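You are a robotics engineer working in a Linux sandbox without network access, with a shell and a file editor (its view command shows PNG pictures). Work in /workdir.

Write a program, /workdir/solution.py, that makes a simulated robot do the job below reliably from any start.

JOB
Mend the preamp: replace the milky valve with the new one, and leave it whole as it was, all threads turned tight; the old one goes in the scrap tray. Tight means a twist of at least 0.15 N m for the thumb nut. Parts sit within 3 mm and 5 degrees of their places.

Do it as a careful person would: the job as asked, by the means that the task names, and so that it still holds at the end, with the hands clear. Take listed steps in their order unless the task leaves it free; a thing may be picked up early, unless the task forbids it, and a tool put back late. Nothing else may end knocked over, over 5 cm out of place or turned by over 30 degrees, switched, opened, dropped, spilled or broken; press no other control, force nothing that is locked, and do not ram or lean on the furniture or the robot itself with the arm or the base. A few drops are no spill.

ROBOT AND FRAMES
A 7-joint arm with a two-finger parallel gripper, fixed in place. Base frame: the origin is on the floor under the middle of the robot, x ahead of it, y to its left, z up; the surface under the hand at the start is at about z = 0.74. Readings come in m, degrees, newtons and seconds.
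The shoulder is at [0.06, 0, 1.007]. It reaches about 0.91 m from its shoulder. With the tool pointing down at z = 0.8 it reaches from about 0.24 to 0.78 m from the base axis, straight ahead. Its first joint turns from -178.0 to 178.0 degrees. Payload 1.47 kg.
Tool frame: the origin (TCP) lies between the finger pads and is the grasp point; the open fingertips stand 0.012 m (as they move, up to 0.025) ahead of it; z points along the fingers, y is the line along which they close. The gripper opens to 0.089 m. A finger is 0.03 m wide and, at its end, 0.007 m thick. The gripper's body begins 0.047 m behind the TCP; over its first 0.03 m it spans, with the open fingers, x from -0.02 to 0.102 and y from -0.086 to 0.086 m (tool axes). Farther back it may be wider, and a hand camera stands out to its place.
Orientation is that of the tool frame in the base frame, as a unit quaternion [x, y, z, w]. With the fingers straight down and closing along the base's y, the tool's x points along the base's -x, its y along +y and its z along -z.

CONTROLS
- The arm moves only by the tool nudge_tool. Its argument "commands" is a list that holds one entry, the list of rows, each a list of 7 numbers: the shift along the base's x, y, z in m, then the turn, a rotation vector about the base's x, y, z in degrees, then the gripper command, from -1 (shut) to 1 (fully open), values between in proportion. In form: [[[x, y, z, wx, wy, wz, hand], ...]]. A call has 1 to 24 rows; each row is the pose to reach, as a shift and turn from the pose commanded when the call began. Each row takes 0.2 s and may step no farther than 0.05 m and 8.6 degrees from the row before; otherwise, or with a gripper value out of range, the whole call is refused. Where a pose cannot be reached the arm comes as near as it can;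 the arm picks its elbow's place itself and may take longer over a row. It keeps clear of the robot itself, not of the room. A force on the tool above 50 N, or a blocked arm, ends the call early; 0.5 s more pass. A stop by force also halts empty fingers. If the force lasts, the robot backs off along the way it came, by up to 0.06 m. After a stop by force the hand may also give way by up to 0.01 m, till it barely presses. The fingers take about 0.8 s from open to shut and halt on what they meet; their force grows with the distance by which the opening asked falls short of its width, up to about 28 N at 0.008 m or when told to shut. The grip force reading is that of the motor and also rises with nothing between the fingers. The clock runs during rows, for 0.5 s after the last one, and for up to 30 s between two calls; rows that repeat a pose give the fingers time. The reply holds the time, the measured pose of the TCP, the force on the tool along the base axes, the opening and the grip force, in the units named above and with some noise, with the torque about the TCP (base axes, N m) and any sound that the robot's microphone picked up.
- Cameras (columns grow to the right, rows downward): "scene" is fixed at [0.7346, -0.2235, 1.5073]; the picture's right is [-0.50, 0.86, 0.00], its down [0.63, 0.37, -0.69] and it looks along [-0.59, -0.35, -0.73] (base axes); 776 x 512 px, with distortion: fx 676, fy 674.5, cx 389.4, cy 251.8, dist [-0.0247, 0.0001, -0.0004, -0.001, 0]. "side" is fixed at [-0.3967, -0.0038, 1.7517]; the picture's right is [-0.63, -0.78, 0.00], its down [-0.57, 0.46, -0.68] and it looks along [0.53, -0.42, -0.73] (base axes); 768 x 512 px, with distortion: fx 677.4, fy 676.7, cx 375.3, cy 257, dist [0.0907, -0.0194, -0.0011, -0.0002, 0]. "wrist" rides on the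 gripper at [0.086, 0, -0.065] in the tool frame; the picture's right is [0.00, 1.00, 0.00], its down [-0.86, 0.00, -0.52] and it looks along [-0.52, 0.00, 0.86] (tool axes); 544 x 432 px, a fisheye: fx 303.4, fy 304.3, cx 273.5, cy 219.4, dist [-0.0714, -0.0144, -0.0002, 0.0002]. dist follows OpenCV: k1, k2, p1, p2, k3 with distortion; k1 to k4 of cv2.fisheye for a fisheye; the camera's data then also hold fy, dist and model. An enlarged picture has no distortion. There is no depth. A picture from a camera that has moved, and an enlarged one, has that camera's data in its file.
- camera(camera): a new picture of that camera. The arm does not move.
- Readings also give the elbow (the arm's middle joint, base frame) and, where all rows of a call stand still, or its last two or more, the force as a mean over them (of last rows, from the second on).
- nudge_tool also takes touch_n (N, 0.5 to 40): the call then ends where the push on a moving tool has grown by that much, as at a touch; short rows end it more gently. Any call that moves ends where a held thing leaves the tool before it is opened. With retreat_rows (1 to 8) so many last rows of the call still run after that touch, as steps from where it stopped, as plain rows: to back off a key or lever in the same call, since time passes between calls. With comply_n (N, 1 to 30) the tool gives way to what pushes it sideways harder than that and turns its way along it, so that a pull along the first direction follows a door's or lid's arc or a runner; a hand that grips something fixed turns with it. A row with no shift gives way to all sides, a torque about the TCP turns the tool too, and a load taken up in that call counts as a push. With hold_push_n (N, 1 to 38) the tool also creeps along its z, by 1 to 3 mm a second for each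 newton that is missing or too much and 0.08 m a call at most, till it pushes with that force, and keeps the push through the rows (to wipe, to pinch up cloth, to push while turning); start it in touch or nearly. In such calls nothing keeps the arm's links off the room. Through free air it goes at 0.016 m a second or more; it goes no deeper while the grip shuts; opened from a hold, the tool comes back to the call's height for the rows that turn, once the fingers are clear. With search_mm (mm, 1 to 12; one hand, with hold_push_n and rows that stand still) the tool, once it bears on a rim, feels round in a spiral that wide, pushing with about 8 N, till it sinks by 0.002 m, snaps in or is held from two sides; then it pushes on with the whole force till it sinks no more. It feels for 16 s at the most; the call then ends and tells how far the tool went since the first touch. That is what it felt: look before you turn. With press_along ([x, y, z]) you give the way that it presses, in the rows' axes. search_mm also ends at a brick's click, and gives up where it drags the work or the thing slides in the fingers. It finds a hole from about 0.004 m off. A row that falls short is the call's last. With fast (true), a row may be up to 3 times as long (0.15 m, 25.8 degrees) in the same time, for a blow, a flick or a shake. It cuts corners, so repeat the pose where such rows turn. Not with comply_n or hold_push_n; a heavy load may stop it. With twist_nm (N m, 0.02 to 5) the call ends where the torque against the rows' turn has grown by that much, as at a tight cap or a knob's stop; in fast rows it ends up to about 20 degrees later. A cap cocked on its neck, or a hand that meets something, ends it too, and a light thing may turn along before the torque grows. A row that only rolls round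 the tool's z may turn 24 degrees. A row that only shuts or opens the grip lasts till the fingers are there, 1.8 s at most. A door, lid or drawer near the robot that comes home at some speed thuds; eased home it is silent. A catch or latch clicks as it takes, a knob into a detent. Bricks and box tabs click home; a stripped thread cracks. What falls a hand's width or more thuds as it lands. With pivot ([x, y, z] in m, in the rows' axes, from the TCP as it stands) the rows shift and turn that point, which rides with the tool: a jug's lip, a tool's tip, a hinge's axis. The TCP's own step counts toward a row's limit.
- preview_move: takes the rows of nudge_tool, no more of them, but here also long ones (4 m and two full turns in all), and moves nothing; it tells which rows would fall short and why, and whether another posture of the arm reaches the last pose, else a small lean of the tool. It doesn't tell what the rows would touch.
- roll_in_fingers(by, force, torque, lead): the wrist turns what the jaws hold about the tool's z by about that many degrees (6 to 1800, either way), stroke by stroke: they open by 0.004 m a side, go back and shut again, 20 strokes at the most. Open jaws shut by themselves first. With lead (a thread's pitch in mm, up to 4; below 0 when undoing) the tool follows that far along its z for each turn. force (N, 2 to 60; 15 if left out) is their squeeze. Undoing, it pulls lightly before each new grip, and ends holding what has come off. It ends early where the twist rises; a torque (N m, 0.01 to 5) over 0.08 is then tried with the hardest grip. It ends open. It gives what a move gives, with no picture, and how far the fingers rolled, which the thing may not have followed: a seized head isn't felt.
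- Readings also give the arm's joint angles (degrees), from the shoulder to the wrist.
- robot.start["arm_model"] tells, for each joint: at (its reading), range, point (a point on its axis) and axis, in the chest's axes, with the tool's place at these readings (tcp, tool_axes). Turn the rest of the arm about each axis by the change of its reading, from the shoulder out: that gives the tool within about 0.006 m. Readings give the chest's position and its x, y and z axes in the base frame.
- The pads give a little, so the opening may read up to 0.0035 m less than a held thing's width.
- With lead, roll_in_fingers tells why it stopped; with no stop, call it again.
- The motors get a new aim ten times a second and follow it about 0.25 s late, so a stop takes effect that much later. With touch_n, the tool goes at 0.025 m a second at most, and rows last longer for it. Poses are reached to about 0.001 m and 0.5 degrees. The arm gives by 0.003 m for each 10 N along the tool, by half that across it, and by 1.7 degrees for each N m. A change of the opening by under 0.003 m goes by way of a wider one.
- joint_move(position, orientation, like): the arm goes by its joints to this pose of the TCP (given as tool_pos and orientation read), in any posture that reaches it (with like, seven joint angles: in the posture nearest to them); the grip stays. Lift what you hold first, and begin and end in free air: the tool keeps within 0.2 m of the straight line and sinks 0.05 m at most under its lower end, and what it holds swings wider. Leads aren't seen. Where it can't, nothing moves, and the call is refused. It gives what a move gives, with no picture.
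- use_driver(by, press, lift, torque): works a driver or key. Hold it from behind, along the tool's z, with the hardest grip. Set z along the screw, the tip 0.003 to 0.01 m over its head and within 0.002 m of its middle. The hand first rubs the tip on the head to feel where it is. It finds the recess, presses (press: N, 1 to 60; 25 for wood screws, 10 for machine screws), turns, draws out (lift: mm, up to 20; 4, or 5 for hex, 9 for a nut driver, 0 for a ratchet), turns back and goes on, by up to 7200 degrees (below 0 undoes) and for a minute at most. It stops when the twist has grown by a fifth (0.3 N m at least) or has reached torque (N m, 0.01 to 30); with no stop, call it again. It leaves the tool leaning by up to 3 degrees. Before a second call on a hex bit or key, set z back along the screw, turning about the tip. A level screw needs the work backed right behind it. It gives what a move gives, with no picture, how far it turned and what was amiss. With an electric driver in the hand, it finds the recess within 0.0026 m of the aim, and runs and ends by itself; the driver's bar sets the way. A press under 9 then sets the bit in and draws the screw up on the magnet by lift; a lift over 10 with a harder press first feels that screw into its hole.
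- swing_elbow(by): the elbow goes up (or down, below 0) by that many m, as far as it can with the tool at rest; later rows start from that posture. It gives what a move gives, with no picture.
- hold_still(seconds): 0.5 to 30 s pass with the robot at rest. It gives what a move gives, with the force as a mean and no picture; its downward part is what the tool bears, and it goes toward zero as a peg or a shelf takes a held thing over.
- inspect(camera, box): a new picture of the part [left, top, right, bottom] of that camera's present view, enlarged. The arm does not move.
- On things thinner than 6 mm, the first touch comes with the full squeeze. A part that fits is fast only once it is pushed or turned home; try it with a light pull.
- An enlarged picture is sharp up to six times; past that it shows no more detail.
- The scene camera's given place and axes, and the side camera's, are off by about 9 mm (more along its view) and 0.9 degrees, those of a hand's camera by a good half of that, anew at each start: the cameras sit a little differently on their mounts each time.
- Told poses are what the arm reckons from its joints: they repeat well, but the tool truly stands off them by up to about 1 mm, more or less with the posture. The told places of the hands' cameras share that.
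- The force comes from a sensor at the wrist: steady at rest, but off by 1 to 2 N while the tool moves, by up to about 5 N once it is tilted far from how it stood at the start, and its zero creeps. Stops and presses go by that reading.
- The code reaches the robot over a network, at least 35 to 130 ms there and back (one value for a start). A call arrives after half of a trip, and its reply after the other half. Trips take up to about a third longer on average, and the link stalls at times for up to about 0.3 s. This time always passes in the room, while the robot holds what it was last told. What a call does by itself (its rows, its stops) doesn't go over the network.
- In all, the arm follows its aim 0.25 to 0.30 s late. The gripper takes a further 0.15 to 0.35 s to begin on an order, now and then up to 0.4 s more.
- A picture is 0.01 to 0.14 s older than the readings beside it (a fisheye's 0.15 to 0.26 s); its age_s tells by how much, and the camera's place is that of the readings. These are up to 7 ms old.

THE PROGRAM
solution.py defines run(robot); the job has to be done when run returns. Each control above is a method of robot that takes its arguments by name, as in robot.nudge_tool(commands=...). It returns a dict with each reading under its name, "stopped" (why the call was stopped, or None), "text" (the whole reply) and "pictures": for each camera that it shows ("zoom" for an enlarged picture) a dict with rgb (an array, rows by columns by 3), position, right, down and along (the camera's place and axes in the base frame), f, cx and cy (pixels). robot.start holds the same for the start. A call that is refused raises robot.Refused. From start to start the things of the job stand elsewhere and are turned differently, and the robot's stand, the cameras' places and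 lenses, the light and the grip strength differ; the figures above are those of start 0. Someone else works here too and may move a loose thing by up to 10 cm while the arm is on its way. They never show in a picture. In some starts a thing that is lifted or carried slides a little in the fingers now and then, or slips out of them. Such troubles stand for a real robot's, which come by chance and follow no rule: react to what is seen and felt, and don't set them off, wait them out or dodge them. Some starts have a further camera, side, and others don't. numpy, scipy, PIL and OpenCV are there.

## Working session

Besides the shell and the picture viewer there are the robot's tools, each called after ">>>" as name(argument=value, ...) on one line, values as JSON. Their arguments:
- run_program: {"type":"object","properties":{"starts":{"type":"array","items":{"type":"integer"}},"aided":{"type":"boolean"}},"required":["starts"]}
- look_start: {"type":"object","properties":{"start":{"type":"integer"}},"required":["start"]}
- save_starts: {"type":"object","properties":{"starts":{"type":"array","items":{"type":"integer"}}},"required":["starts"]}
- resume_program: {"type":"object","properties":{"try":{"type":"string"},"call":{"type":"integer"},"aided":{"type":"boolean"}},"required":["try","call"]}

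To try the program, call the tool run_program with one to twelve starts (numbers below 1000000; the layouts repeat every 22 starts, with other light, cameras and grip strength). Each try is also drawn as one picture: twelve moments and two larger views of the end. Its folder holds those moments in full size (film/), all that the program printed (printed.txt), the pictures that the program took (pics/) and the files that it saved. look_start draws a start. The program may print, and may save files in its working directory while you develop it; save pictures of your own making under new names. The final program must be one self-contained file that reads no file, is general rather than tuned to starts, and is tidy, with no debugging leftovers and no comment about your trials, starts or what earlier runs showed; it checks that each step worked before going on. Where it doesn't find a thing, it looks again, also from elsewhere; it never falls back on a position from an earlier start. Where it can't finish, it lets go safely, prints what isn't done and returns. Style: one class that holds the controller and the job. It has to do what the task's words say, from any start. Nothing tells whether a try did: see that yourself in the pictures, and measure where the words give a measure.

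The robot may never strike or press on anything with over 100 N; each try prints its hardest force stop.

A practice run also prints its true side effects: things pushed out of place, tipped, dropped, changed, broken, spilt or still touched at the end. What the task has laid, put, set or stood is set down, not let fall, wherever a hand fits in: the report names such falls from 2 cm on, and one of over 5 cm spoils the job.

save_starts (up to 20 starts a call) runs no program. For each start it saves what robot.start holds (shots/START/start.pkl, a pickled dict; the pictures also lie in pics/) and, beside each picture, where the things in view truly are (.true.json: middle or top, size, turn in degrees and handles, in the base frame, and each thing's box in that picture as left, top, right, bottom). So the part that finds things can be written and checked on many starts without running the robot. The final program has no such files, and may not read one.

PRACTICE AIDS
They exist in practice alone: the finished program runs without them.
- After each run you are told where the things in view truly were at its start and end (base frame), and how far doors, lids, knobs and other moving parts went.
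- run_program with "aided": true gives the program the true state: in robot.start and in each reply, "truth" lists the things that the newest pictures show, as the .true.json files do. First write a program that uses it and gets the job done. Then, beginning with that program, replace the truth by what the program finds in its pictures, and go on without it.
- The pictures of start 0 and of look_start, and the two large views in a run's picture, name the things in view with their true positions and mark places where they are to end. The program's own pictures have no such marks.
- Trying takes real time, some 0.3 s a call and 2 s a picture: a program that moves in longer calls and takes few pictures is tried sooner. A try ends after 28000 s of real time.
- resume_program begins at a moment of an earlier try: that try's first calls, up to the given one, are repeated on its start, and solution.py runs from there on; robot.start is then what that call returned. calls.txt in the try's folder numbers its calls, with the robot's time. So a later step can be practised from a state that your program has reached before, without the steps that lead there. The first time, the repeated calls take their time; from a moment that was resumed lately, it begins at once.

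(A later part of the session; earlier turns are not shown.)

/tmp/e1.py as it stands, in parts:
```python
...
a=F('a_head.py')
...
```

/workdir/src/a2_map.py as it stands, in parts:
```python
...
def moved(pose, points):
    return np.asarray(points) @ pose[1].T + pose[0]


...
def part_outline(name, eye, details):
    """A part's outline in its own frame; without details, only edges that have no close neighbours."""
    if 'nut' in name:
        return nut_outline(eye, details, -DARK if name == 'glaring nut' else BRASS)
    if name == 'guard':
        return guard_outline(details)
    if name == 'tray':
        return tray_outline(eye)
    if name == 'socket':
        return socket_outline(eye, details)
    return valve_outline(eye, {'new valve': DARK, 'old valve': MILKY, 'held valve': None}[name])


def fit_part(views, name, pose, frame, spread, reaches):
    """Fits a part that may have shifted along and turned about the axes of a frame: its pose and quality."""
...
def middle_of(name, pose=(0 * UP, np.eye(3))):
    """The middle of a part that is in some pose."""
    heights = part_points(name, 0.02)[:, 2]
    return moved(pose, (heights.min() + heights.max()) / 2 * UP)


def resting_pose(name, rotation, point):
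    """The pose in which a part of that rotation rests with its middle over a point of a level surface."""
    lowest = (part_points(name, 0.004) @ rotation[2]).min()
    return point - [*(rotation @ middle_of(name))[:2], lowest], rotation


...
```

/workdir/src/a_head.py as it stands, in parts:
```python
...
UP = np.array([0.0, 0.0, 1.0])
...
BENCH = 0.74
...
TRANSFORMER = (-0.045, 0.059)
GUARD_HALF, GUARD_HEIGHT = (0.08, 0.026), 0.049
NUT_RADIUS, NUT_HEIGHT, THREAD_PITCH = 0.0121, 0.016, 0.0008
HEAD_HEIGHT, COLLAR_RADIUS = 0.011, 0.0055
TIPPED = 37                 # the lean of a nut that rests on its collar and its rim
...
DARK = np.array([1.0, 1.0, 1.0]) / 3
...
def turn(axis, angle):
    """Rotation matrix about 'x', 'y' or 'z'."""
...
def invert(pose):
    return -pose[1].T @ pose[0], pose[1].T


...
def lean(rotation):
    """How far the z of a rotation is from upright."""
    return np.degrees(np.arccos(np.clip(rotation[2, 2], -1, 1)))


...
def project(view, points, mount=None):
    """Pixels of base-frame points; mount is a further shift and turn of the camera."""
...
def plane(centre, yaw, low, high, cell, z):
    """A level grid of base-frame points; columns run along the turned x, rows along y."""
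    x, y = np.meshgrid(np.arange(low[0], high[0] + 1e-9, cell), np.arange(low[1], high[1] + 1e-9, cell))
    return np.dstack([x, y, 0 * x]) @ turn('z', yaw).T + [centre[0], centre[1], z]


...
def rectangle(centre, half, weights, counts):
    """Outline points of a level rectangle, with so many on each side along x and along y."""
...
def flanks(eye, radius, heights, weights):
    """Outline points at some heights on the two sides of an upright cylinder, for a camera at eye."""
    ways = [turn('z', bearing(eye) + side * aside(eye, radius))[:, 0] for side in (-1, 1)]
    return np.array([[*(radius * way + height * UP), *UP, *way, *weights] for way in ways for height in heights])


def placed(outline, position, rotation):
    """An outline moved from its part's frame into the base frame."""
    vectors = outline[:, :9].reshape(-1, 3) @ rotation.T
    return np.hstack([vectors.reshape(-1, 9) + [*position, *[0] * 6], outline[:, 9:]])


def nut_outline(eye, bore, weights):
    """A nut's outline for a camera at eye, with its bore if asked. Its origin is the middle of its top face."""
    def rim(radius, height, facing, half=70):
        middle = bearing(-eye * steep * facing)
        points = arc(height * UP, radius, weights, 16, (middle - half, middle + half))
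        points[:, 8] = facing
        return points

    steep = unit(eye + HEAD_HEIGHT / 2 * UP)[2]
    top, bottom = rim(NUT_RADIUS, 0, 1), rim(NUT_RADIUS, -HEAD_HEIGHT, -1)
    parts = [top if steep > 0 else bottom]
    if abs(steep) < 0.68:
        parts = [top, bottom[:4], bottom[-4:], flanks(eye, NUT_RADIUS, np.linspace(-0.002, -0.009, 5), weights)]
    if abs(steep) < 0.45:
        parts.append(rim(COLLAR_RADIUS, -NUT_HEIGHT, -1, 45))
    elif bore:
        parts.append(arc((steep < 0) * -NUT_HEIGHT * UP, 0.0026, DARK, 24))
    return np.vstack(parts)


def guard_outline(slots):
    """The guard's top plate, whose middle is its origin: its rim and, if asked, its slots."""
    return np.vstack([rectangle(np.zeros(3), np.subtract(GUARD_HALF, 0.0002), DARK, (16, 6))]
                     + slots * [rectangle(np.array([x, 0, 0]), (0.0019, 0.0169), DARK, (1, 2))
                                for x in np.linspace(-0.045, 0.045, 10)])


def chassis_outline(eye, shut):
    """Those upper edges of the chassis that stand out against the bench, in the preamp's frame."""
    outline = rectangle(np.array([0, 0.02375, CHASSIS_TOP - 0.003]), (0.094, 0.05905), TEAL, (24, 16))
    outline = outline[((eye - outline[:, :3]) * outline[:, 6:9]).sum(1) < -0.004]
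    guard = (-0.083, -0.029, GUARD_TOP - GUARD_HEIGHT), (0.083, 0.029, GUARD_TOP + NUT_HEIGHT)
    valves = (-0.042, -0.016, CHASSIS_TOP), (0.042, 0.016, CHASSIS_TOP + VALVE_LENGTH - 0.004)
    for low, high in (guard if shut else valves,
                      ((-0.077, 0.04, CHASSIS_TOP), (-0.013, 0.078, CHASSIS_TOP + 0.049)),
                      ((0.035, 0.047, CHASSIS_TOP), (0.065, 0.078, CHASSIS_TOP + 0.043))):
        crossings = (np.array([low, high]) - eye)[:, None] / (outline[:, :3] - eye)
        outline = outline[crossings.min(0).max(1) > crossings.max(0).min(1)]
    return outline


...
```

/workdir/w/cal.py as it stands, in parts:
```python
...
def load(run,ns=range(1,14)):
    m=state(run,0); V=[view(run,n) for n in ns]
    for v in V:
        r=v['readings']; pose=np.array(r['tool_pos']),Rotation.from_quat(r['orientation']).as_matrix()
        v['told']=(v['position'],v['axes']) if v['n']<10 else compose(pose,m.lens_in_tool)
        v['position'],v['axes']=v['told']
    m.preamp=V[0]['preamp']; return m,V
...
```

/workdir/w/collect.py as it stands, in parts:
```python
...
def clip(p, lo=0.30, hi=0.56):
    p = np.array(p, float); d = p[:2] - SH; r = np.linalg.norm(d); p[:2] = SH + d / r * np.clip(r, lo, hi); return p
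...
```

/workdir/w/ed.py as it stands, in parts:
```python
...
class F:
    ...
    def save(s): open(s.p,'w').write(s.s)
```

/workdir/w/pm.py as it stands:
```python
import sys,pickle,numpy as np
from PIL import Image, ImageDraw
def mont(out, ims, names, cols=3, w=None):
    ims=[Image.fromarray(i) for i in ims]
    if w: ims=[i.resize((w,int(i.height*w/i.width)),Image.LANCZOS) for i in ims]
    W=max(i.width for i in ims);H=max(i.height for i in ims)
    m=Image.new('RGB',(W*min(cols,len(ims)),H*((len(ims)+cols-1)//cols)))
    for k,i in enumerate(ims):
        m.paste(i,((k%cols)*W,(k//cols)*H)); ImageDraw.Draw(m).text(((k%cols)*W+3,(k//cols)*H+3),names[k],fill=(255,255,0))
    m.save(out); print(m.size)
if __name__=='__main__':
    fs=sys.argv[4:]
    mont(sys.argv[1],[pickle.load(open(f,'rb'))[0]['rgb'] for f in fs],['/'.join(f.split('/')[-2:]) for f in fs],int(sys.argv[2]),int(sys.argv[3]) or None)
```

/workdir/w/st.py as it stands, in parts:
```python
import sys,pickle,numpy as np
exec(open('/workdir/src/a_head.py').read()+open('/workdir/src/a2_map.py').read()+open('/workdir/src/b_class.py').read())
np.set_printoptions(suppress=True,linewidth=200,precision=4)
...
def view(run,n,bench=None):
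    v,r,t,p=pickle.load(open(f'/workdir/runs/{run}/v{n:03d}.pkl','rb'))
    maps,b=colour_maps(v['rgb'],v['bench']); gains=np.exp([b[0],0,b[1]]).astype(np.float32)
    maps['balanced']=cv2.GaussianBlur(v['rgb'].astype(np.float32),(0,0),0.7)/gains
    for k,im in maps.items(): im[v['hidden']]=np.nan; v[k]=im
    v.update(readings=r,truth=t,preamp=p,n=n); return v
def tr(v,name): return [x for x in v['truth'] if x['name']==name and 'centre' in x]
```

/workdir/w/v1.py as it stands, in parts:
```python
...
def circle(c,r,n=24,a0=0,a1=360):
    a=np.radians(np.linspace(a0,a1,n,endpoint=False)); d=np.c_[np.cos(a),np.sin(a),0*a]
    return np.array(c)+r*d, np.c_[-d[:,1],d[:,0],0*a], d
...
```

```bash
cd /workdir; grep -h -E "DROP guard" runs/*/log.txt | cut -c1-160; echo; grep -l "guard slipped" runs/*/printed.txt; echo; grep -h -A8 "guard slipped" runs/0[234]*/log.txt | grep -E "chart guard" | cut -c1-150
```

```text
 343.4  DROP guard from (-120.0,-240.0,824.0) -> (-119.0,-242.5,764.0) tilt 0
 514.0  DROP guard from (-119.4,-242.5,964.0) -> (-119.0,-241.5,764.0) tilt 0
 309.0  DROP guard from (-200.0,-200.0,824.0) -> (-198.6,-196.9,764.0) tilt 0
 534.7  DROP guard from (-223.9,-180.4,964.0) -> (-224.3,-183.2,764.0) tilt 0
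 316.9  DROP guard from (-42.0,-228.6,968.2) -> (-29.0,-222.2,764.0) tilt 0
 399.0  DROP guard from (-40.0,-239.9,968.6) -> (-49.4,-311.7,24.0) tilt 180
 377.5  DROP guard from (101.8,-177.6,969.2) -> (127.9,-189.7,764.0) tilt 0
 453.1  DROP guard from (-131.1,-67.0,964.0) -> (-125.9,-69.5,778.0) tilt 150
 338.8  DROP guard from (-120.0,-240.0,824.0) -> (-113.4,-224.3,764.0) tilt 0
 762.8  DROP guard from (-89.9,-137.0,844.1) -> (-83.5,-148.3,764.0) tilt 0
 684.4  DROP guard from (68.6,-28.4,964.1) -> (27.8,-222.6,766.0) tilt 90
 322.8  DROP guard from (-49.2,-51.5,964.1) -> (-74.8,-339.2,766.0) tilt 90
 356.2  DROP guard from (-34.5,-13.8,964.0) -> (-99.3,-7.5,843.0) tilt 79
 322.4  DROP guard from (-80.5,-112.6,880.7) -> (-86.6,-109.6,764.0) tilt 0
 369.3  DROP guard from (190.1,-63.2,824.1) -> (190.4,-66.4,764.0) tilt 0
 627.5  DROP guard from (143.0,-40.8,914.1) -> (148.4,-32.4,764.0) tilt 0

runs/012_start0/printed.txt
runs/020_start11/printed.txt
runs/022_start15/printed.txt
runs/022_start31/printed.txt
runs/023_start44/printed.txt
runs/023_start45/printed.txt
runs/023_start46/printed.txt
runs/023_start51/printed.txt
runs/023_start53/printed.txt
runs/023_start55/printed.txt
runs/031_start57/printed.txt
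runs/031_start64/printed.txt
runs/031_start65/printed.txt
runs/031_start67/printed.txt
runs/031_start68/printed.txt
runs/031_start69/printed.txt
runs/031_start70/printed.txt
runs/034_start100/printed.txt
runs/034_start106/printed.txt
runs/036_start119/printed.txt
runs/036_start120/printed.txt
runs/039_start204/printed.txt
runs/040_start223/printed.txt
runs/042_start231/printed.txt

 510.5  chart guard at (-76.0,-236.0,764.5) lean 0.0 err (1.0,-5.0,0.5) tilt 0 yaw 5
 573.1  chart guard at (-132.0,-260.0,764.5) lean 0.0 err (3.4,0.5,0.5) tilt 0 yaw 7
 321.4  chart guard at (-112.0,-212.0,764.5) lean 0.0 err (3.5,4.0,0.5) tilt 0 yaw 5
 343.4  chart guard at (-120.0,-240.0,764.5) lean 0.0 err (1.0,-2.5,0.5) tilt 0 yaw -1
 514.0  chart guard at (-116.0,-236.0,764.5) lean 0.0 err (-3.0,-5.6,0.5) tilt 0 yaw 2
 309.0  chart guard at (-200.0,-192.0,764.5) lean 0.0 err (4.5,-2.4,0.5) tilt 0 yaw 2
 534.7  chart guard at (-224.0,-184.0,764.5) lean 0.0 err (-0.8,0.3,0.5) tilt 0 yaw -3
 316.9  chart guard at (-28.0,-216.0,764.5) lean 0.0 err (3.6,-5.1,0.5) tilt 0 yaw -2
 399.0  chart guard at (-88.0,96.0,764.5) lean 0.0 err (261.6,315.1,740.5) tilt 180 yaw -156
 377.5  chart guard at (128.0,-188.0,764.5) lean 0.0 err (1.1,-1.3,0.5) tilt 0 yaw -4
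 453.1  chart guard at (-116.0,-72.0,764.5) lean 0.0 err (-9.9,2.5,-13.5) tilt 150 yaw 8
 338.8  chart guard at (-112.0,-216.0,764.5) lean 0.0 err (-1.4,-8.3,0.5) tilt 0 yaw -0
 762.8  chart guard at (-88.0,-148.0,764.5) lean 0.0 err (4.5,-0.3,0.5) tilt 0 yaw 5
 684.4  chart guard at (28.0,-212.0,764.5) lean 0.0 err (7.4,-7.7,-1.5) tilt 90 yaw -0
 322.8  chart guard at (-84.0,-316.0,764.5) lean 0.0 err (22.9,-9.9,-1.5) tilt 90 yaw 8
 356.2  chart guard at (-32.0,120.0,764.5) lean 0.0 err (42.5,-137.8,-78.5) tilt 79 yaw -168
 322.4  chart guard at (-88.0,-108.0,764.5) lean 0.0 err (2.1,-0.2,0.5) tilt 0 yaw 5
 369.3  chart guard at (188.0,-68.0,764.5) lean 0.0 err (-1.6,2.4,0.5) tilt 0 yaw -4
 627.5  chart guard at (148.0,-32.0,764.5) lean 0.0 err (0.4,0.4,0.5) tilt 0 yaw -5
 470.6  chart guard at (-224.0,-204.0,764.5) lean 0.0 err (0.5,-2.2,0.5) tilt 0 yaw -4
 518.6  chart guard at (-100.0,-140.0,764.5) lean 0.0 err (-1.9,-3.4,0.5) tilt 0 yaw 3
 475.2  chart guard at (-124.0,-212.0,764.5) lean 0.0 err (-0.8,2.2,0.5) tilt 0 yaw 2
 629.0  chart guard at (-24.0,-228.0,764.5) lean 0.0 err (7.2,-1.4,0.5) tilt 0 yaw 3
 543.3  chart guard at (-52.0,-168.0,764.5) lean 0.0 err (16.4,-2.9,-8.5) tilt 174 yaw -10
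```

```bash
cd /workdir; python w/pm.py /tmp/a.png 3 0 runs/042_start231/v054.pkl runs/042_start231/v055.pkl runs/042_start231/v060.pkl runs/042_start231/v064.pkl runs/042_start231/v075.pkl runs/042_start231/v086.pkl; sed -n 171,180p runs/042_start231/log.txt | cut -c1-250; python - <<'E'
import pickle
v,r,t,p=pickle.load(open('/workdir/runs/042_start231/v086.pkl','rb'))
for x in t: print(x)
E
```

```text
(1632, 864)
 507.8  ! 297 {} z 0.9639 F [-1.4, -2.2, -1.1] stopped in row 9: the held thing left the tool; the commanded pose is now the measured one
 510.1  SETBACK RuntimeError('the guard slipped out of the fingers') ['refit_guard', 'travel', 'follow', 'nudge', 'nudge'] call 297 view 53
 510.1  == recover call 297
 543.3  fit_preamp v62 q0.84 stray 1.5
 543.3  chart tray at (-176.0,-64.0,754.0) lean 0.0
 543.3  chart left nut at (-44.0,-80.0,748.0) lean 0.0 err (-0.1,3.1,0.0) tilt 0 yaw -49
 543.3  chart right nut at (40.0,-160.0,748.0) lean 0.0 err (-0.1,-1.5,0.0) tilt 6 yaw -68
 543.3  chart old valve at (-176.0,-64.0,756.5) lean 91.5 err (-1.3,6.0,-3.5) tilt 92 yaw 176
 543.3  chart guard at (-52.0,-168.0,764.5) lean 0.0 err (16.4,-2.9,-8.5) tilt 174 yaw -10
 543.3  preamp at (0.0,0.0,859.5) lean 0.0 err (98.2,-158.6,86.5) tilt 174 yaw -30 mount (1.1,1.5,5.6)
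{'name': 'valve guard', 'centre': [0.433, -0.238, 0.773], 'size': [0.16, 0.052, 0.049], 'yaw': -105.0, 'tilt': 174, 'foot_top_z': [0.74, 0.806]}
{'name': 'thumb nut', 'centre': [0.506, -0.312, 0.748], 'size': [0.025, 0.024, 0.016], 'yaw': -86.0, 'tilt': 0, 'foot_top_z': [0.74, 0.756]}
{'name': 'thumb nut', 'centre': [0.39, -0.31, 0.748], 'size': [0.025, 0.024, 0.016], 'yaw': -67.0, 'tilt': 6, 'foot_top_z': [0.739, 0.758]}
{'name': 'valve', 'centre': [0.549, -0.378, 0.828], 'size': [0.032, 0.031, 0.085], 'yaw': -135.0, 'tilt': 0, 'foot_top_z': [0.786, 0.871]}
{'name': 'new valve', 'centre': [0.512, -0.415, 0.828], 'size': [0.032, 0.031, 0.085], 'yaw': -135.0, 'tilt': 0, 'foot_top_z': [0.786, 0.871]}
{'name': 'milky valve', 'centre': [0.612, -0.233, 0.76], 'size': [0.032, 0.031, 0.085], 'yaw': 59.0, 'tilt': 92, 'foot_top_z': [0.739, 0.78]}
{'name': 'scrap tray', 'top': [0.609, -0.229, 0.744], 'size': [0.076, 0.116], 'yaw': -130.0}
{'name': 'preamp gain knob', 'centre': [0.455, -0.412, 0.764], 'handles': [[0.455, -0.411, 0.764]], 'moves': 'turns', 'axis': [0.71, -0.71, 0.0], 'pivot': [0.46, -0.417, 0.764], 'now': -140.0, 'shut_open': [-140.0, 140.0]}
{'name': 'scrap tray', 'centre': [0.609, -0.229, 0.754], 'size': [0.085, 0.125, 0.028], 'yaw': -130.0, 'tilt': 0, 'foot_top_z': [0.74, 0.768]}
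{'name': 'valve holder', 'centre': [0.346, -0.415, 0.751], 'size': [0.056, 0.056, 0.022], 'yaw': -146.0, 'tilt': 0, 'foot_top_z': [0.74, 0.762]}
{'name': 'valve preamp', 'centre': [0.548, -0.414, 0.817], 'size': [0.19, 0.12, 0.154], 'yaw': -135.0, 'tilt': 0, 'foot_top_z': [0.74, 0.894]}
{'name': 'yellow synth lead', 'centre': [0.754, -0.187, 0.743], 'corners': [[0.716, -0.131, 0.742], [0.694, -0.156, 0.742], [0.801, -0.256, 0.747], [0.829, -0.224, 0.747]], 'top_z': 0.747}
{'name': 'yellow synth plug', 'centre': [0.829, -0.279, 0.747], 'size': [0.014, 0.013, 0.076], 'yaw': -131.0, 'tilt': 90, 'foot_top_z': [0.74, 0.753]}
{'name': 'stand stem', 'centre': [0.237, -0.605, 0.78], 'size': [0.028, 0.028, 0.081], 'yaw': -135.0, 'tilt': 0, 'foot_top_z': [0.74, 0.821]}
{'name': 'pop shield', 'centre': [0.322, -0.647, 0.869], 'size': [0.016, 0.084, 0.243], 'yaw': -85.0, 'tilt': 0, 'foot_top_z': [0.748, 0.991]}
{'name': 'yellow synth plug', 'centre': [0.856, -0.248, 0.747], 'size': [0.014, 0.013, 0.076], 'yaw': -131.0, 'tilt': 90, 'foot_top_z': [0.74, 0.753]}
```

View /tmp/a.png

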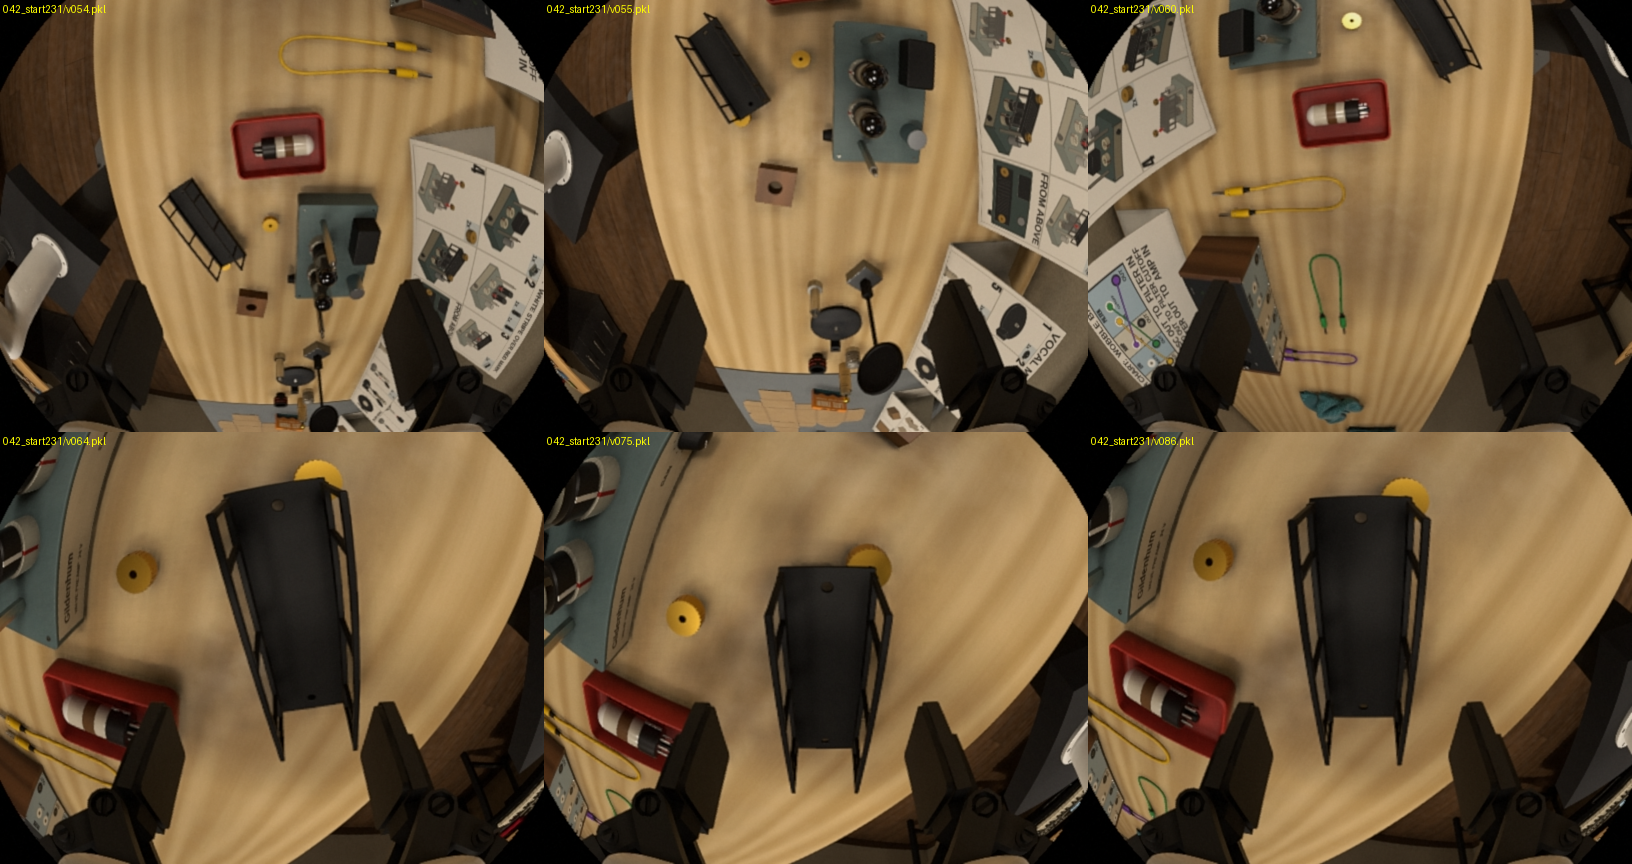

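```bash
cd /workdir; for r in 57 65 67 68; do echo $r; grep -n -E "DROP guard|fit guard|SETBACK.*guard|== recover|== refit_guard" runs/031_start$r/log.txt | cut -c1-150 | grep -A7 -E "tilt (90|150|79|180)" | head -8; ls runs/031_start$r/v*.pkl | wc -l; done
```

```text
57
123: 453.1  DROP guard from (-131.1,-67.0,964.0) -> (-125.9,-69.5,778.0) tilt 150
136: 482.4  == recover call 258
154: 555.5  == recover call 300
170: 609.8  == recover call 333
189: 667.3  == recover call 368
205: 718.2  == recover call 398
220: 772.8  == recover call 431
236: 824.0  == recover call 461
124
65
206: 684.4  DROP guard from (68.6,-28.4,964.1) -> (27.8,-222.6,766.0) tilt 90
213: 684.4  == refit_guard call 397
217: 696.1  fit guard v89 q0.26 moved (-3.0,3.6,0.2)
218: 696.1  SETBACK RuntimeError('the guard is not where it was thought to be') ['refit_guard', 'pick_up', 'locate', 'locate'] call 403 view 89
219: 696.1  == recover call 403
227: 732.5  == refit_guard call 426
231: 744.7  fit guard v100 q0.34 moved (2.5,-1.8,-0.1)
232: 744.7  SETBACK RuntimeError('the guard is not where it was thought to be') ['refit_guard', 'pick_up', 'locate', 'locate'] call 432 view 100
144
67
92: 322.8  DROP guard from (-49.2,-51.5,964.1) -> (-74.8,-339.2,766.0) tilt 90
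161: 462.5  == recover call 271
218: 619.1  == refit_guard call 364
222: 626.8  fit guard v71 q0.27 moved (2.3,1.3,0.1)
223: 626.8  SETBACK RuntimeError('the guard is not where it was thought to be') ['refit_guard', 'pick_up', 'locate', 'locate'] call 370 view 71
224: 626.8  == recover call 370
232: 657.8  == refit_guard call 392
235: 665.0  SETBACK RuntimeError('there is no room to grip the guard') ['refit_guard', 'pick_up', 'choose_grasp', 'choose_grasp', 'require'] call 395 
143
68
94: 356.2  DROP guard from (-34.5,-13.8,964.0) -> (-99.3,-7.5,843.0) tilt 79
113: 399.6  == recover call 226
118: 412.4  == recover call 234
134: 466.6  == recover call 267
164: 534.8  == recover call 313
196: 628.3  == recover call 371
229: 709.0  == recover call 422
233: 714.7  == recover call 426
129
```

```bash
cd /workdir; python w/pm.py /tmp/a.png 3 0 runs/031_start65/v089.pkl runs/031_start65/v100.pkl runs/031_start67/v071.pkl runs/031_start57/v0{45,53}.pkl runs/031_start68/v030.pkl; python - <<'E'
import pickle
for r,n in (('031_start65',89),('031_start67',71),('031_start57',53),('031_start68',30)):
    v,rr,t,p=pickle.load(open(f'/workdir/runs/{r}/v{n:03d}.pkl','rb'))
    print([x for x in t if 'guard' in x['name']])
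E
grep -h "draw_up True" runs/042_start22[4-7]/log.txt | cut -c1-100 | head -12
```

```text
(1632, 864)
[{'name': 'valve guard', 'centre': [0.354, -0.187, 0.766], 'size': [0.16, 0.052, 0.049], 'yaw': -125.0, 'tilt': 90, 'foot_top_z': [0.74, 0.792]}]
[{'name': 'valve guard', 'centre': [0.379, 0.003, 0.766], 'size': [0.16, 0.052, 0.049], 'yaw': -123.0, 'tilt': 90, 'foot_top_z': [0.74, 0.792]}]
[{'name': 'valve guard', 'centre': [0.321, -0.487, 0.778], 'size': [0.16, 0.052, 0.049], 'yaw': 92.0, 'tilt': 150, 'foot_top_z': [0.74, 0.815]}]
[{'name': 'valve guard', 'centre': [0.632, -0.216, 0.843], 'size': [0.16, 0.052, 0.049], 'yaw': 103.0, 'tilt': 79, 'foot_top_z': [0.767, 0.919]}]
 146.1  draw_up True 10.7 [-0.43, -0.43, -0.49]
 255.1  draw_up True 9.7 [-0.32, -0.52, -0.49]
 290.1  draw_up True 14.7 [-1.21, -1.06, -1.0]
 341.2  draw_up True 15.9 [-7.97, -0.07, 0.0, 0.07]
 671.7  draw_up True 15.1 [-0.94, -1.27, -1.2]
 685.5  draw_up True 14.8 [-1.12, -1.19, -1.11]
 697.9  draw_up True 15.0 [-1.28, -1.14, -1.1]
 712.4  draw_up True 14.8 [-1.04, -1.18, -1.24]
 143.8  draw_up True 10.2 [-0.31, -0.3, -0.07]
 251.2  draw_up True 9.3 [-0.16, -0.06, -0.4]
 280.9  draw_up True 15.2 [-0.98, -1.07, -1.05]
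 330.2  draw_up True 16.4 [-7.24, 0.06, 0.07, -0.12]
```

View /tmp/a.png

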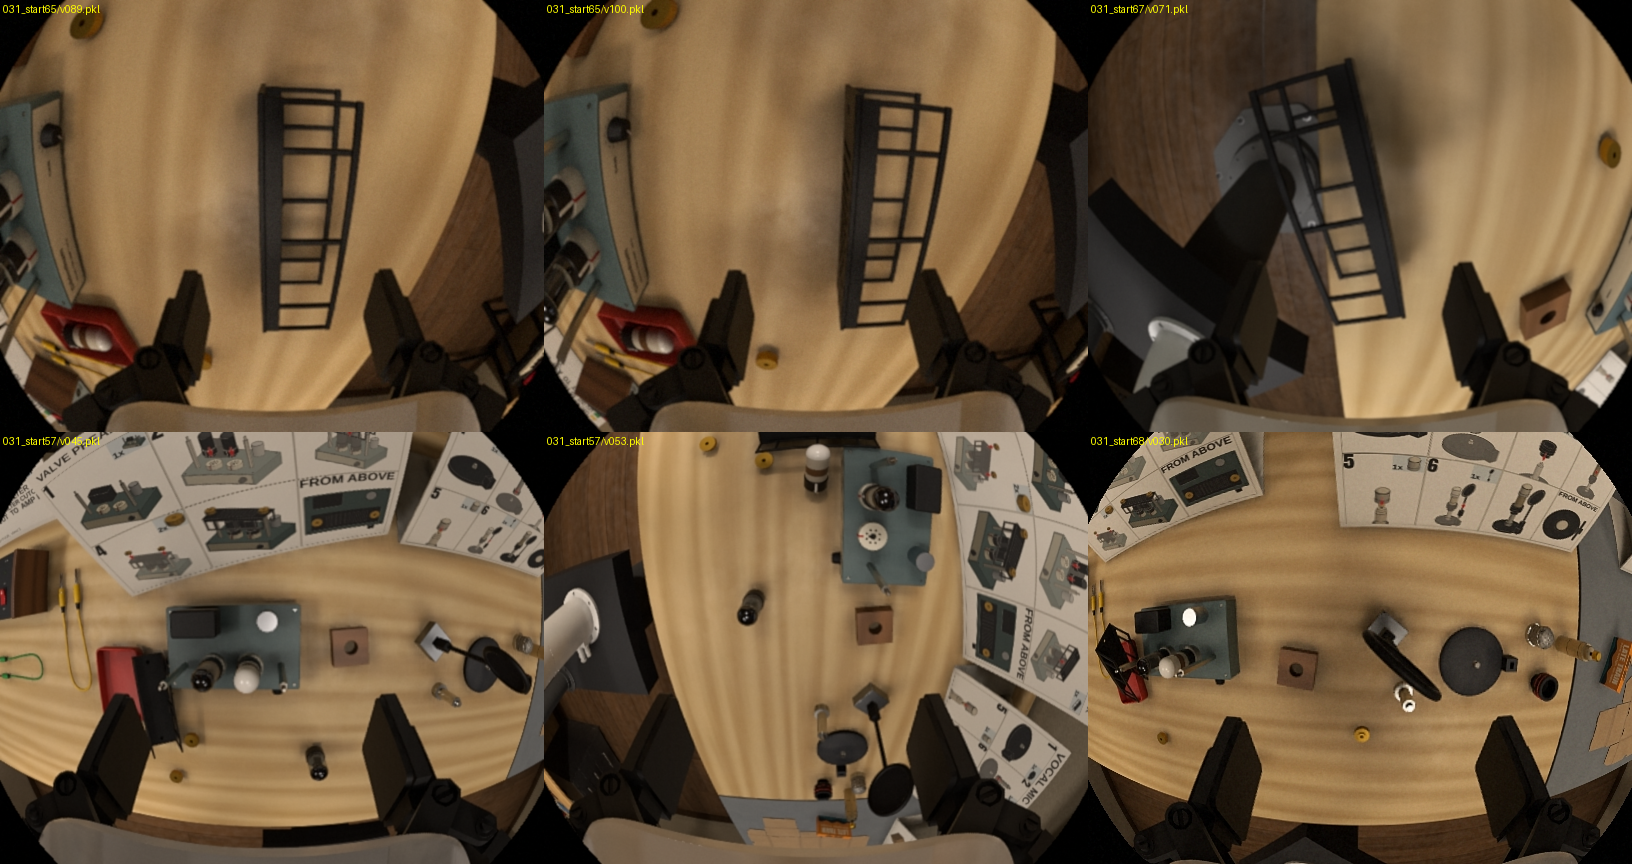

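```bash
cd /workdir; cat > w/gg.py <<'E'
import sys; sys.path.insert(0,'/workdir/w')
from st import *
# rectify the upper fence of the side-lying guard
ims=[]
for run,n in (('031_start65',89),('031_start65',100),('031_start67',71)):
    v=view(run,n); t=tr(v,'valve guard')[0]
    for z in (0.7915,0.7415):
        pts=plane(t['centre'],t['yaw'],(-.09,-.035),(.09,.035),.00025,z)
        im=cv2.remap(v['rgb'][...,::-1].copy(),project(v,pts).astype(np.float32),None,cv2.INTER_CUBIC)
        im=np.clip((im/255.)**.6*255,0,255).astype(np.uint8)
        for x in range(-90,91,10): cv2.line(im,(360+4*x,0),(360+4*x,8 if x else 20),(0,0,255))
        for y in range(-30,31,10): cv2.line(im,(0,140+4*y),(8 if y else 20,140+4*y),(0,0,255))
        ims.append(im)
cv2.imwrite('/tmp/a.png',np.vstack([np.hstack(ims[i:i+2]) for i in (0,2,4)]))
E
python w/gg.py
```

```text
(no output)
```

View /tmp/a.png

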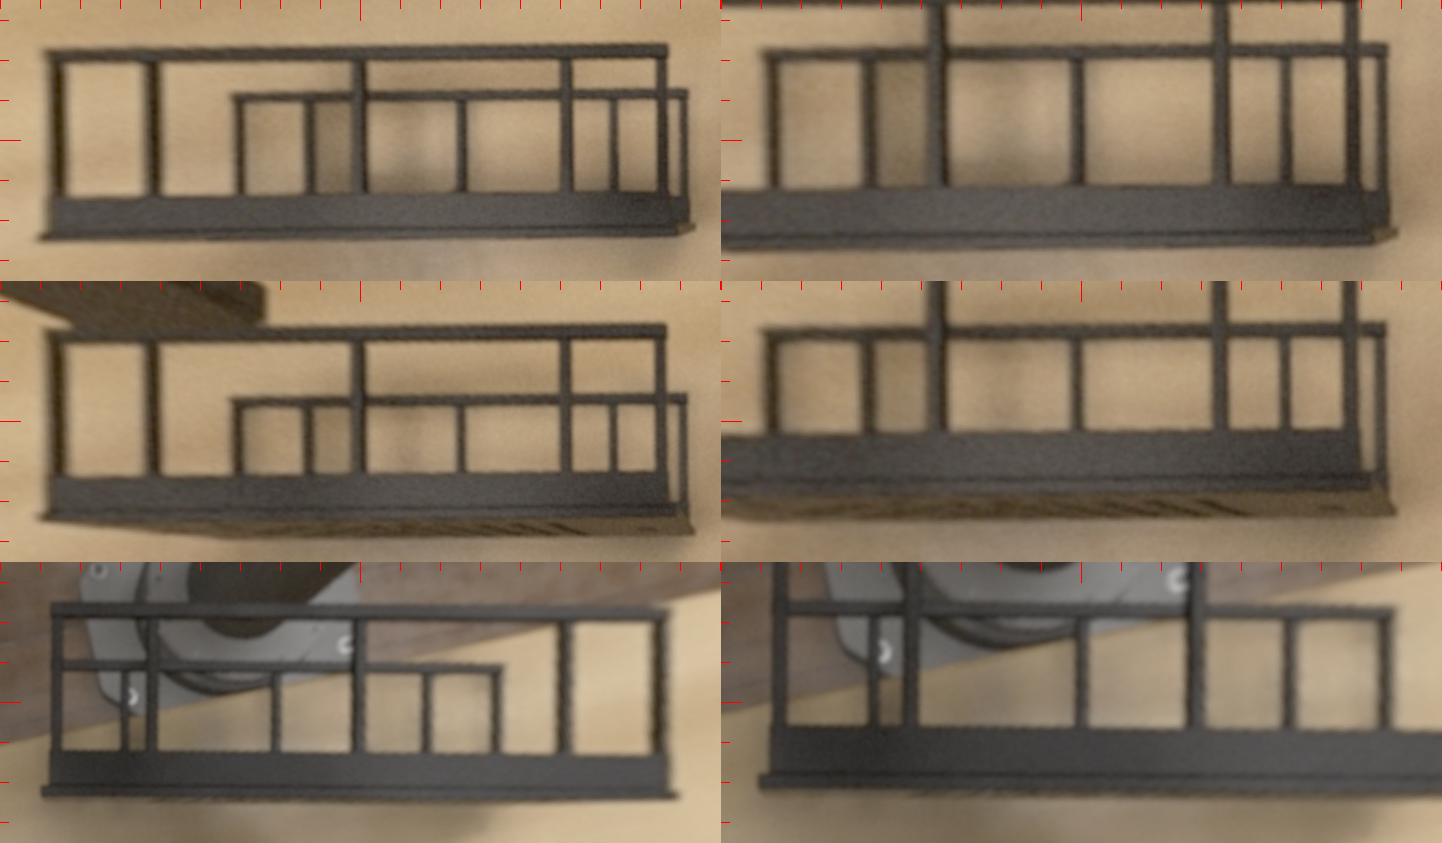

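```bash
cd /workdir; cp -r src src_bak_042; python - <<'E'
import sys
sys.path.insert(0,'/workdir/w'); from ed import F
f=F('a_head.py')
f.rep('''GUARD_HALF, GUARD_HEIGHT = (0.08, 0.026), 0.049
''','''GUARD_HALF, GUARD_HEIGHT = (0.08, 0.026), 0.049
APRON, POSTS, BAR_RADIUS = 0.0115, (-0.0755, -0.052, 0, 0.052, 0.0755), 0.0017     # of the guard's two fences
''')
f.rep('''def nut_outline(eye, bore, weights):''','''def beside(outline, eye, low, high):
    """The outline points that a camera at eye sees neither behind nor before a box."""
    crossings = (np.array([low, high]) - eye)[:, None] / (outline[:, :3] - eye)
    return outline[crossings.min(0).max(1) > crossings.max(0).min(1)]


def nut_outline(eye, bore, weights):''')
f.rep('''def chassis_outline(eye, shut):''','''def fence_outline(eye, posts):
    """The guard from its side or from below: its plate with the aprons, its rails and, if asked, its posts."""
    def bar(position, rotation, heights):
        return placed(flanks((eye - position) @ rotation, BAR_RADIUS, heights, DARK), position, rotation)

    parts, along = [rectangle(-0.001 * UP, GUARD_HALF, DARK, (0, 6))], np.linspace(-0.07, 0.07, 12)
    for y in (-GUARD_HALF[1], GUARD_HALF[1]):
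        for z, up in ((0, 1), (-APRON, -1)):
            parts.append([[x, y, z, 1, 0, 0, 0, np.sign(y), up, *DARK] for x in along])
        y -= np.sign(y) * BAR_RADIUS
        parts.append(bar(np.array([0, y, BAR_RADIUS - GUARD_HEIGHT]), turn('y', 90), along))
        parts += posts * [bar(np.array([x, y, 0]), np.eye(3), (-0.022, -0.036)) for x in POSTS]
    return beside(np.vstack(parts), eye, (-0.075, -0.0258, 0.0002 - APRON), (0.075, 0.0258, -0.0002))


def chassis_outline(eye, shut):''')
f.rep('''        crossings = (np.array([low, high]) - eye)[:, None] / (outline[:, :3] - eye)
        outline = outline[crossings.min(0).max(1) > crossings.max(0).min(1)]
''','''        outline = beside(outline, eye, low, high)
''')
f.save()
f=F('a2_map.py')
f.rep('''        return guard_outline(details)
''','''        return guard_outline(details) if eye[2] > abs(eye[1]) / 2 else fence_outline(eye, details)
''')
f.save()
E
cat > w/gf.py <<'E'
import sys; sys.path.insert(0,'/workdir/w')
from st import *
def overlay(v,pose,name='guard'):
    im=np.clip((v['rgb'][...,::-1]/255.)**.7*255,0,255).astype(np.uint8).copy()
    o=placed(part_outline(name,moved(invert(pose),v['position']),True),*pose)
    for u in project(v,o[:,:3]): cv2.circle(im,(int(round(u[0])),int(round(u[1]))),1,(0,255,0),-1)
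    return im
if __name__=='__main__':
  ims=[]
  for run,n in (('031_start65',89),('031_start65',100),('031_start67',71),('042_start231',64),('042_start231',75),('042_start231',86)):
    v=view(run,n); t=tr(v,'valve guard')[0]; res=[]
    for roll in (0,90,180,270):
        g=resting_pose('guard',turn('z',t['yaw']+4)@turn('x',roll),np.array([t['centre'][0]+.004,t['centre'][1]-.003,BENCH]))
        p,q=fit_part([v],'guard',g,(middle_of('guard',g),np.eye(3)),(.006,.006,.004,10,10,10),(.012,.006,.003,.002,.0012))
        res.append((q,p)); print(run,n,roll,f'{q:.2f}',(middle_of('guard',p)-t['centre'])*1e3,f'{lean(p[1]):.1f}',t['tilt'])
    ims.append(overlay(v,max(res,key=lambda r:r[0])[1]))
  cv2.imwrite('/tmp/a.png',np.vstack([np.hstack(ims[:3]),np.hstack(ims[3:])]))
E
python w/gf.py
```

```text
031_start65 89 0 0.49 [ 1.6586 -2.9383 -1.8432] 8.3 90
031_start65 89 90 0.67 [ 1.7818 -0.2923  0.1159] 92.7 90
031_start65 89 180 0.62 [ 2.5317  2.8862 -9.1401] 176.3 90
031_start65 89 270 0.98 [ 0.9438 -0.0575  0.5529] 89.3 90
031_start65 100 0 0.43 [ 0.7186 -4.685   4.1992] 1.7 90
031_start65 100 90 0.43 [5.1632 2.0755 7.0986] 84.6 90
031_start65 100 180 0.57 [ 2.0731  3.5717 -2.5355] 176.5 90
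031_start65 100 270 0.98 [0.6314 0.4605 0.3739] 89.9 90
031_start67 71 0 0.44 [-1.0668 -1.6868 -2.1974] 1.5 90
031_start67 71 90 0.42 [-2.4117 -1.0983 -2.1231] 88.1 90
031_start67 71 180 0.52 [-2.2074 -0.6427 -5.594 ] 178.4 90
031_start67 71 270 0.89 [-0.3068  0.2469  0.1817] 89.7 90
042_start231 64 0 0.32 [ 2.5244 -1.8319 -8.1431] 1.4 174
042_start231 64 90 0.38 [ 6.5118 -2.845  -2.628 ] 101.9 174
042_start231 64 180 0.65 [ 0.4638 -1.2345 -2.0853] 178.0 174
042_start231 64 270 0.33 [ 0.6719  1.341  -4.1298] 96.9 174
042_start231 75 0 0.29 [-0.1669 -7.5075 -9.9227] 6.2 174
042_start231 75 90 0.34 [ 6.2129 -4.9706 -3.2184] 101.3 174
042_start231 75 180 0.58 [ 1.221   0.3328 -2.3666] 177.2 174
042_start231 75 270 0.26 [-0.3493 -1.2866 -4.7797] 98.9 174
042_start231 86 0 0.33 [ 2.0101 -2.0865 -7.6796] 3.1 174
042_start231 86 90 0.37 [ 6.518  -3.2985 -0.6854] 103.0 174
042_start231 86 180 0.58 [ 1.0329 -1.5065 -3.5468] 178.1 174
042_start231 86 270 0.33 [ 0.7744  1.3668 -3.6662] 97.1 174
```

View /tmp/a.png

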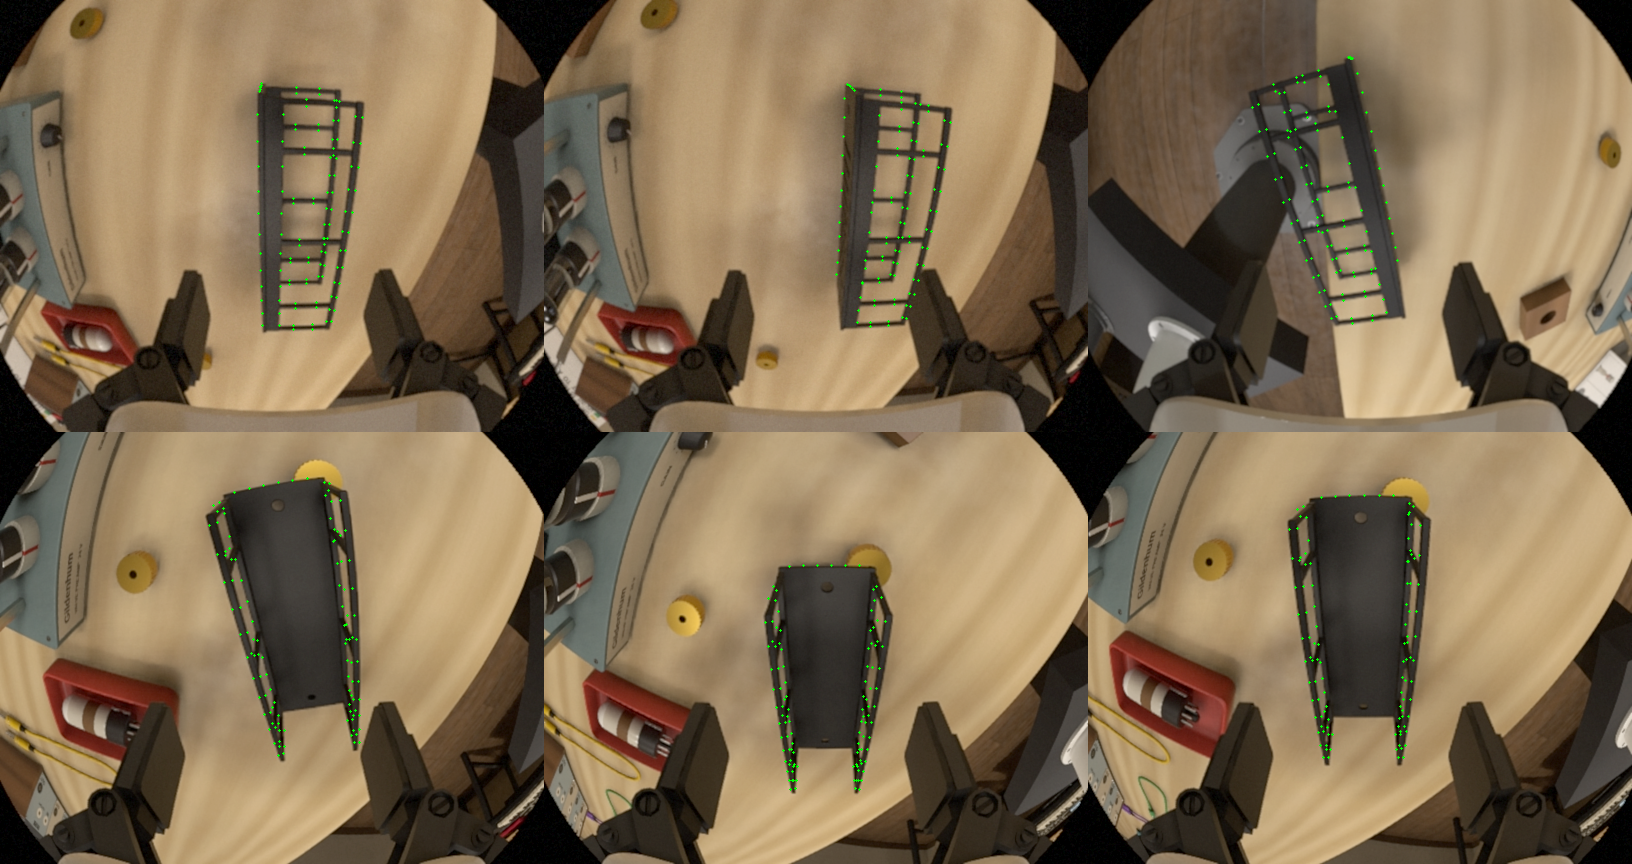

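```bash
cd /workdir; python - <<'E'
import sys
sys.path.insert(0,'/workdir/w'); from ed import F
f=F('a_head.py')
f.rep('''    parts, along = [rectangle(-0.001 * UP, GUARD_HALF, DARK, (0, 6))], np.linspace(-0.07, 0.07, 12)
''','''    parts, along = [], np.linspace(-0.07, 0.07, 12)
''')
f.rep('''    return beside(np.vstack(parts), eye, (-0.075, -0.0258, 0.0002 - APRON), (0.075, 0.0258, -0.0002))
''','''    sides = beside(np.vstack(parts), eye, (-0.075, -0.0258, 0.0002 - APRON), (0.075, 0.0258, -0.0002))
    return np.vstack([sides, rectangle(-0.001 * UP, GUARD_HALF, DARK, (0, 8 if eye[2] < -abs(eye[1]) else 1))])
''')
f.save()
E
cat > w/gf2.py <<'E'
import sys; sys.path.insert(0,'/workdir/w')
from gf import *
ims=[]
for run,n in (('031_start65',89),('031_start65',100),('031_start67',71),('042_start231',64),('042_start231',75),('042_start231',86)):
    v=view(run,n); t=tr(v,'valve guard')[0]; res=[]
    for roll in ((270,) if '031' in run else (180,)):
      for pitch in (0,-6,6):
        g=resting_pose('guard',turn('z',t['yaw']+4)@turn('y',pitch)@turn('x',roll),np.array([t['centre'][0]+.004,t['centre'][1]-.003,BENCH]))
        p,q=fit_part([v],'guard',g,(middle_of('guard',g),np.eye(3)),(.006,.006,.004,10,10,10),(.012,.006,.003,.002,.0012))
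        res.append((q,p)); print(run,n,roll,pitch,f'{q:.2f}',(middle_of('guard',p)-t['centre'])*1e3,f'{lean(p[1]):.1f}',t['tilt'])
    ims.append(overlay(v,max(res,key=lambda r:r[0])[1]))
cv2.imwrite('/tmp/a.png',cv2.resize(np.hstack([i[20:380,180:400] for i in ims[3:]]),None,fx=2,fy=2))
E
python w/gf2.py
```

```text
031_start65 89 270 0 0.97 [ 0.9335 -0.0155  0.4942] 89.4 90
031_start65 89 270 -6 0.98 [ 0.928  -0.0314  0.5779] 89.3 90
031_start65 89 270 6 0.69 [ 1.5727 -0.0176  2.0941] 89.9 90
031_start65 100 270 0 1.00 [0.666  0.48   0.3977] 89.8 90
031_start65 100 270 -6 1.00 [0.6648 0.5033 0.3645] 89.8 90
031_start65 100 270 6 1.00 [0.6427 0.4813 0.3897] 89.9 90
031_start67 71 270 0 0.87 [-0.3299  0.2447  0.1306] 89.7 90
031_start67 71 270 -6 0.89 [-0.2766  0.2485  0.2594] 89.7 90
031_start67 71 270 6 0.90 [-0.2772  0.2481  0.2597] 89.7 90
042_start231 64 180 0 0.61 [ 1.0643 -2.0756 -6.3382] 177.8 174
042_start231 64 180 -6 0.63 [ 1.8397 -0.2494  0.8255] 173.1 174
042_start231 64 180 6 0.72 [ 0.4975 -0.0765  0.6928] 175.0 174
042_start231 75 180 0 0.71 [ 0.5547 -0.4486  0.4823] 175.1 174
042_start231 75 180 -6 0.76 [ 0.4907 -0.575   0.9532] 175.0 174
042_start231 75 180 6 0.76 [ 0.5011 -0.5686  0.9466] 175.0 174
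042_start231 86 180 0 0.61 [ 1.3259 -1.5141 -5.0238] 177.8 174
042_start231 86 180 -6 0.83 [ 0.5479 -0.3315  0.5794] 175.1 174
042_start231 86 180 6 0.83 [ 0.5466 -0.3202  0.5867] 175.1 174
```

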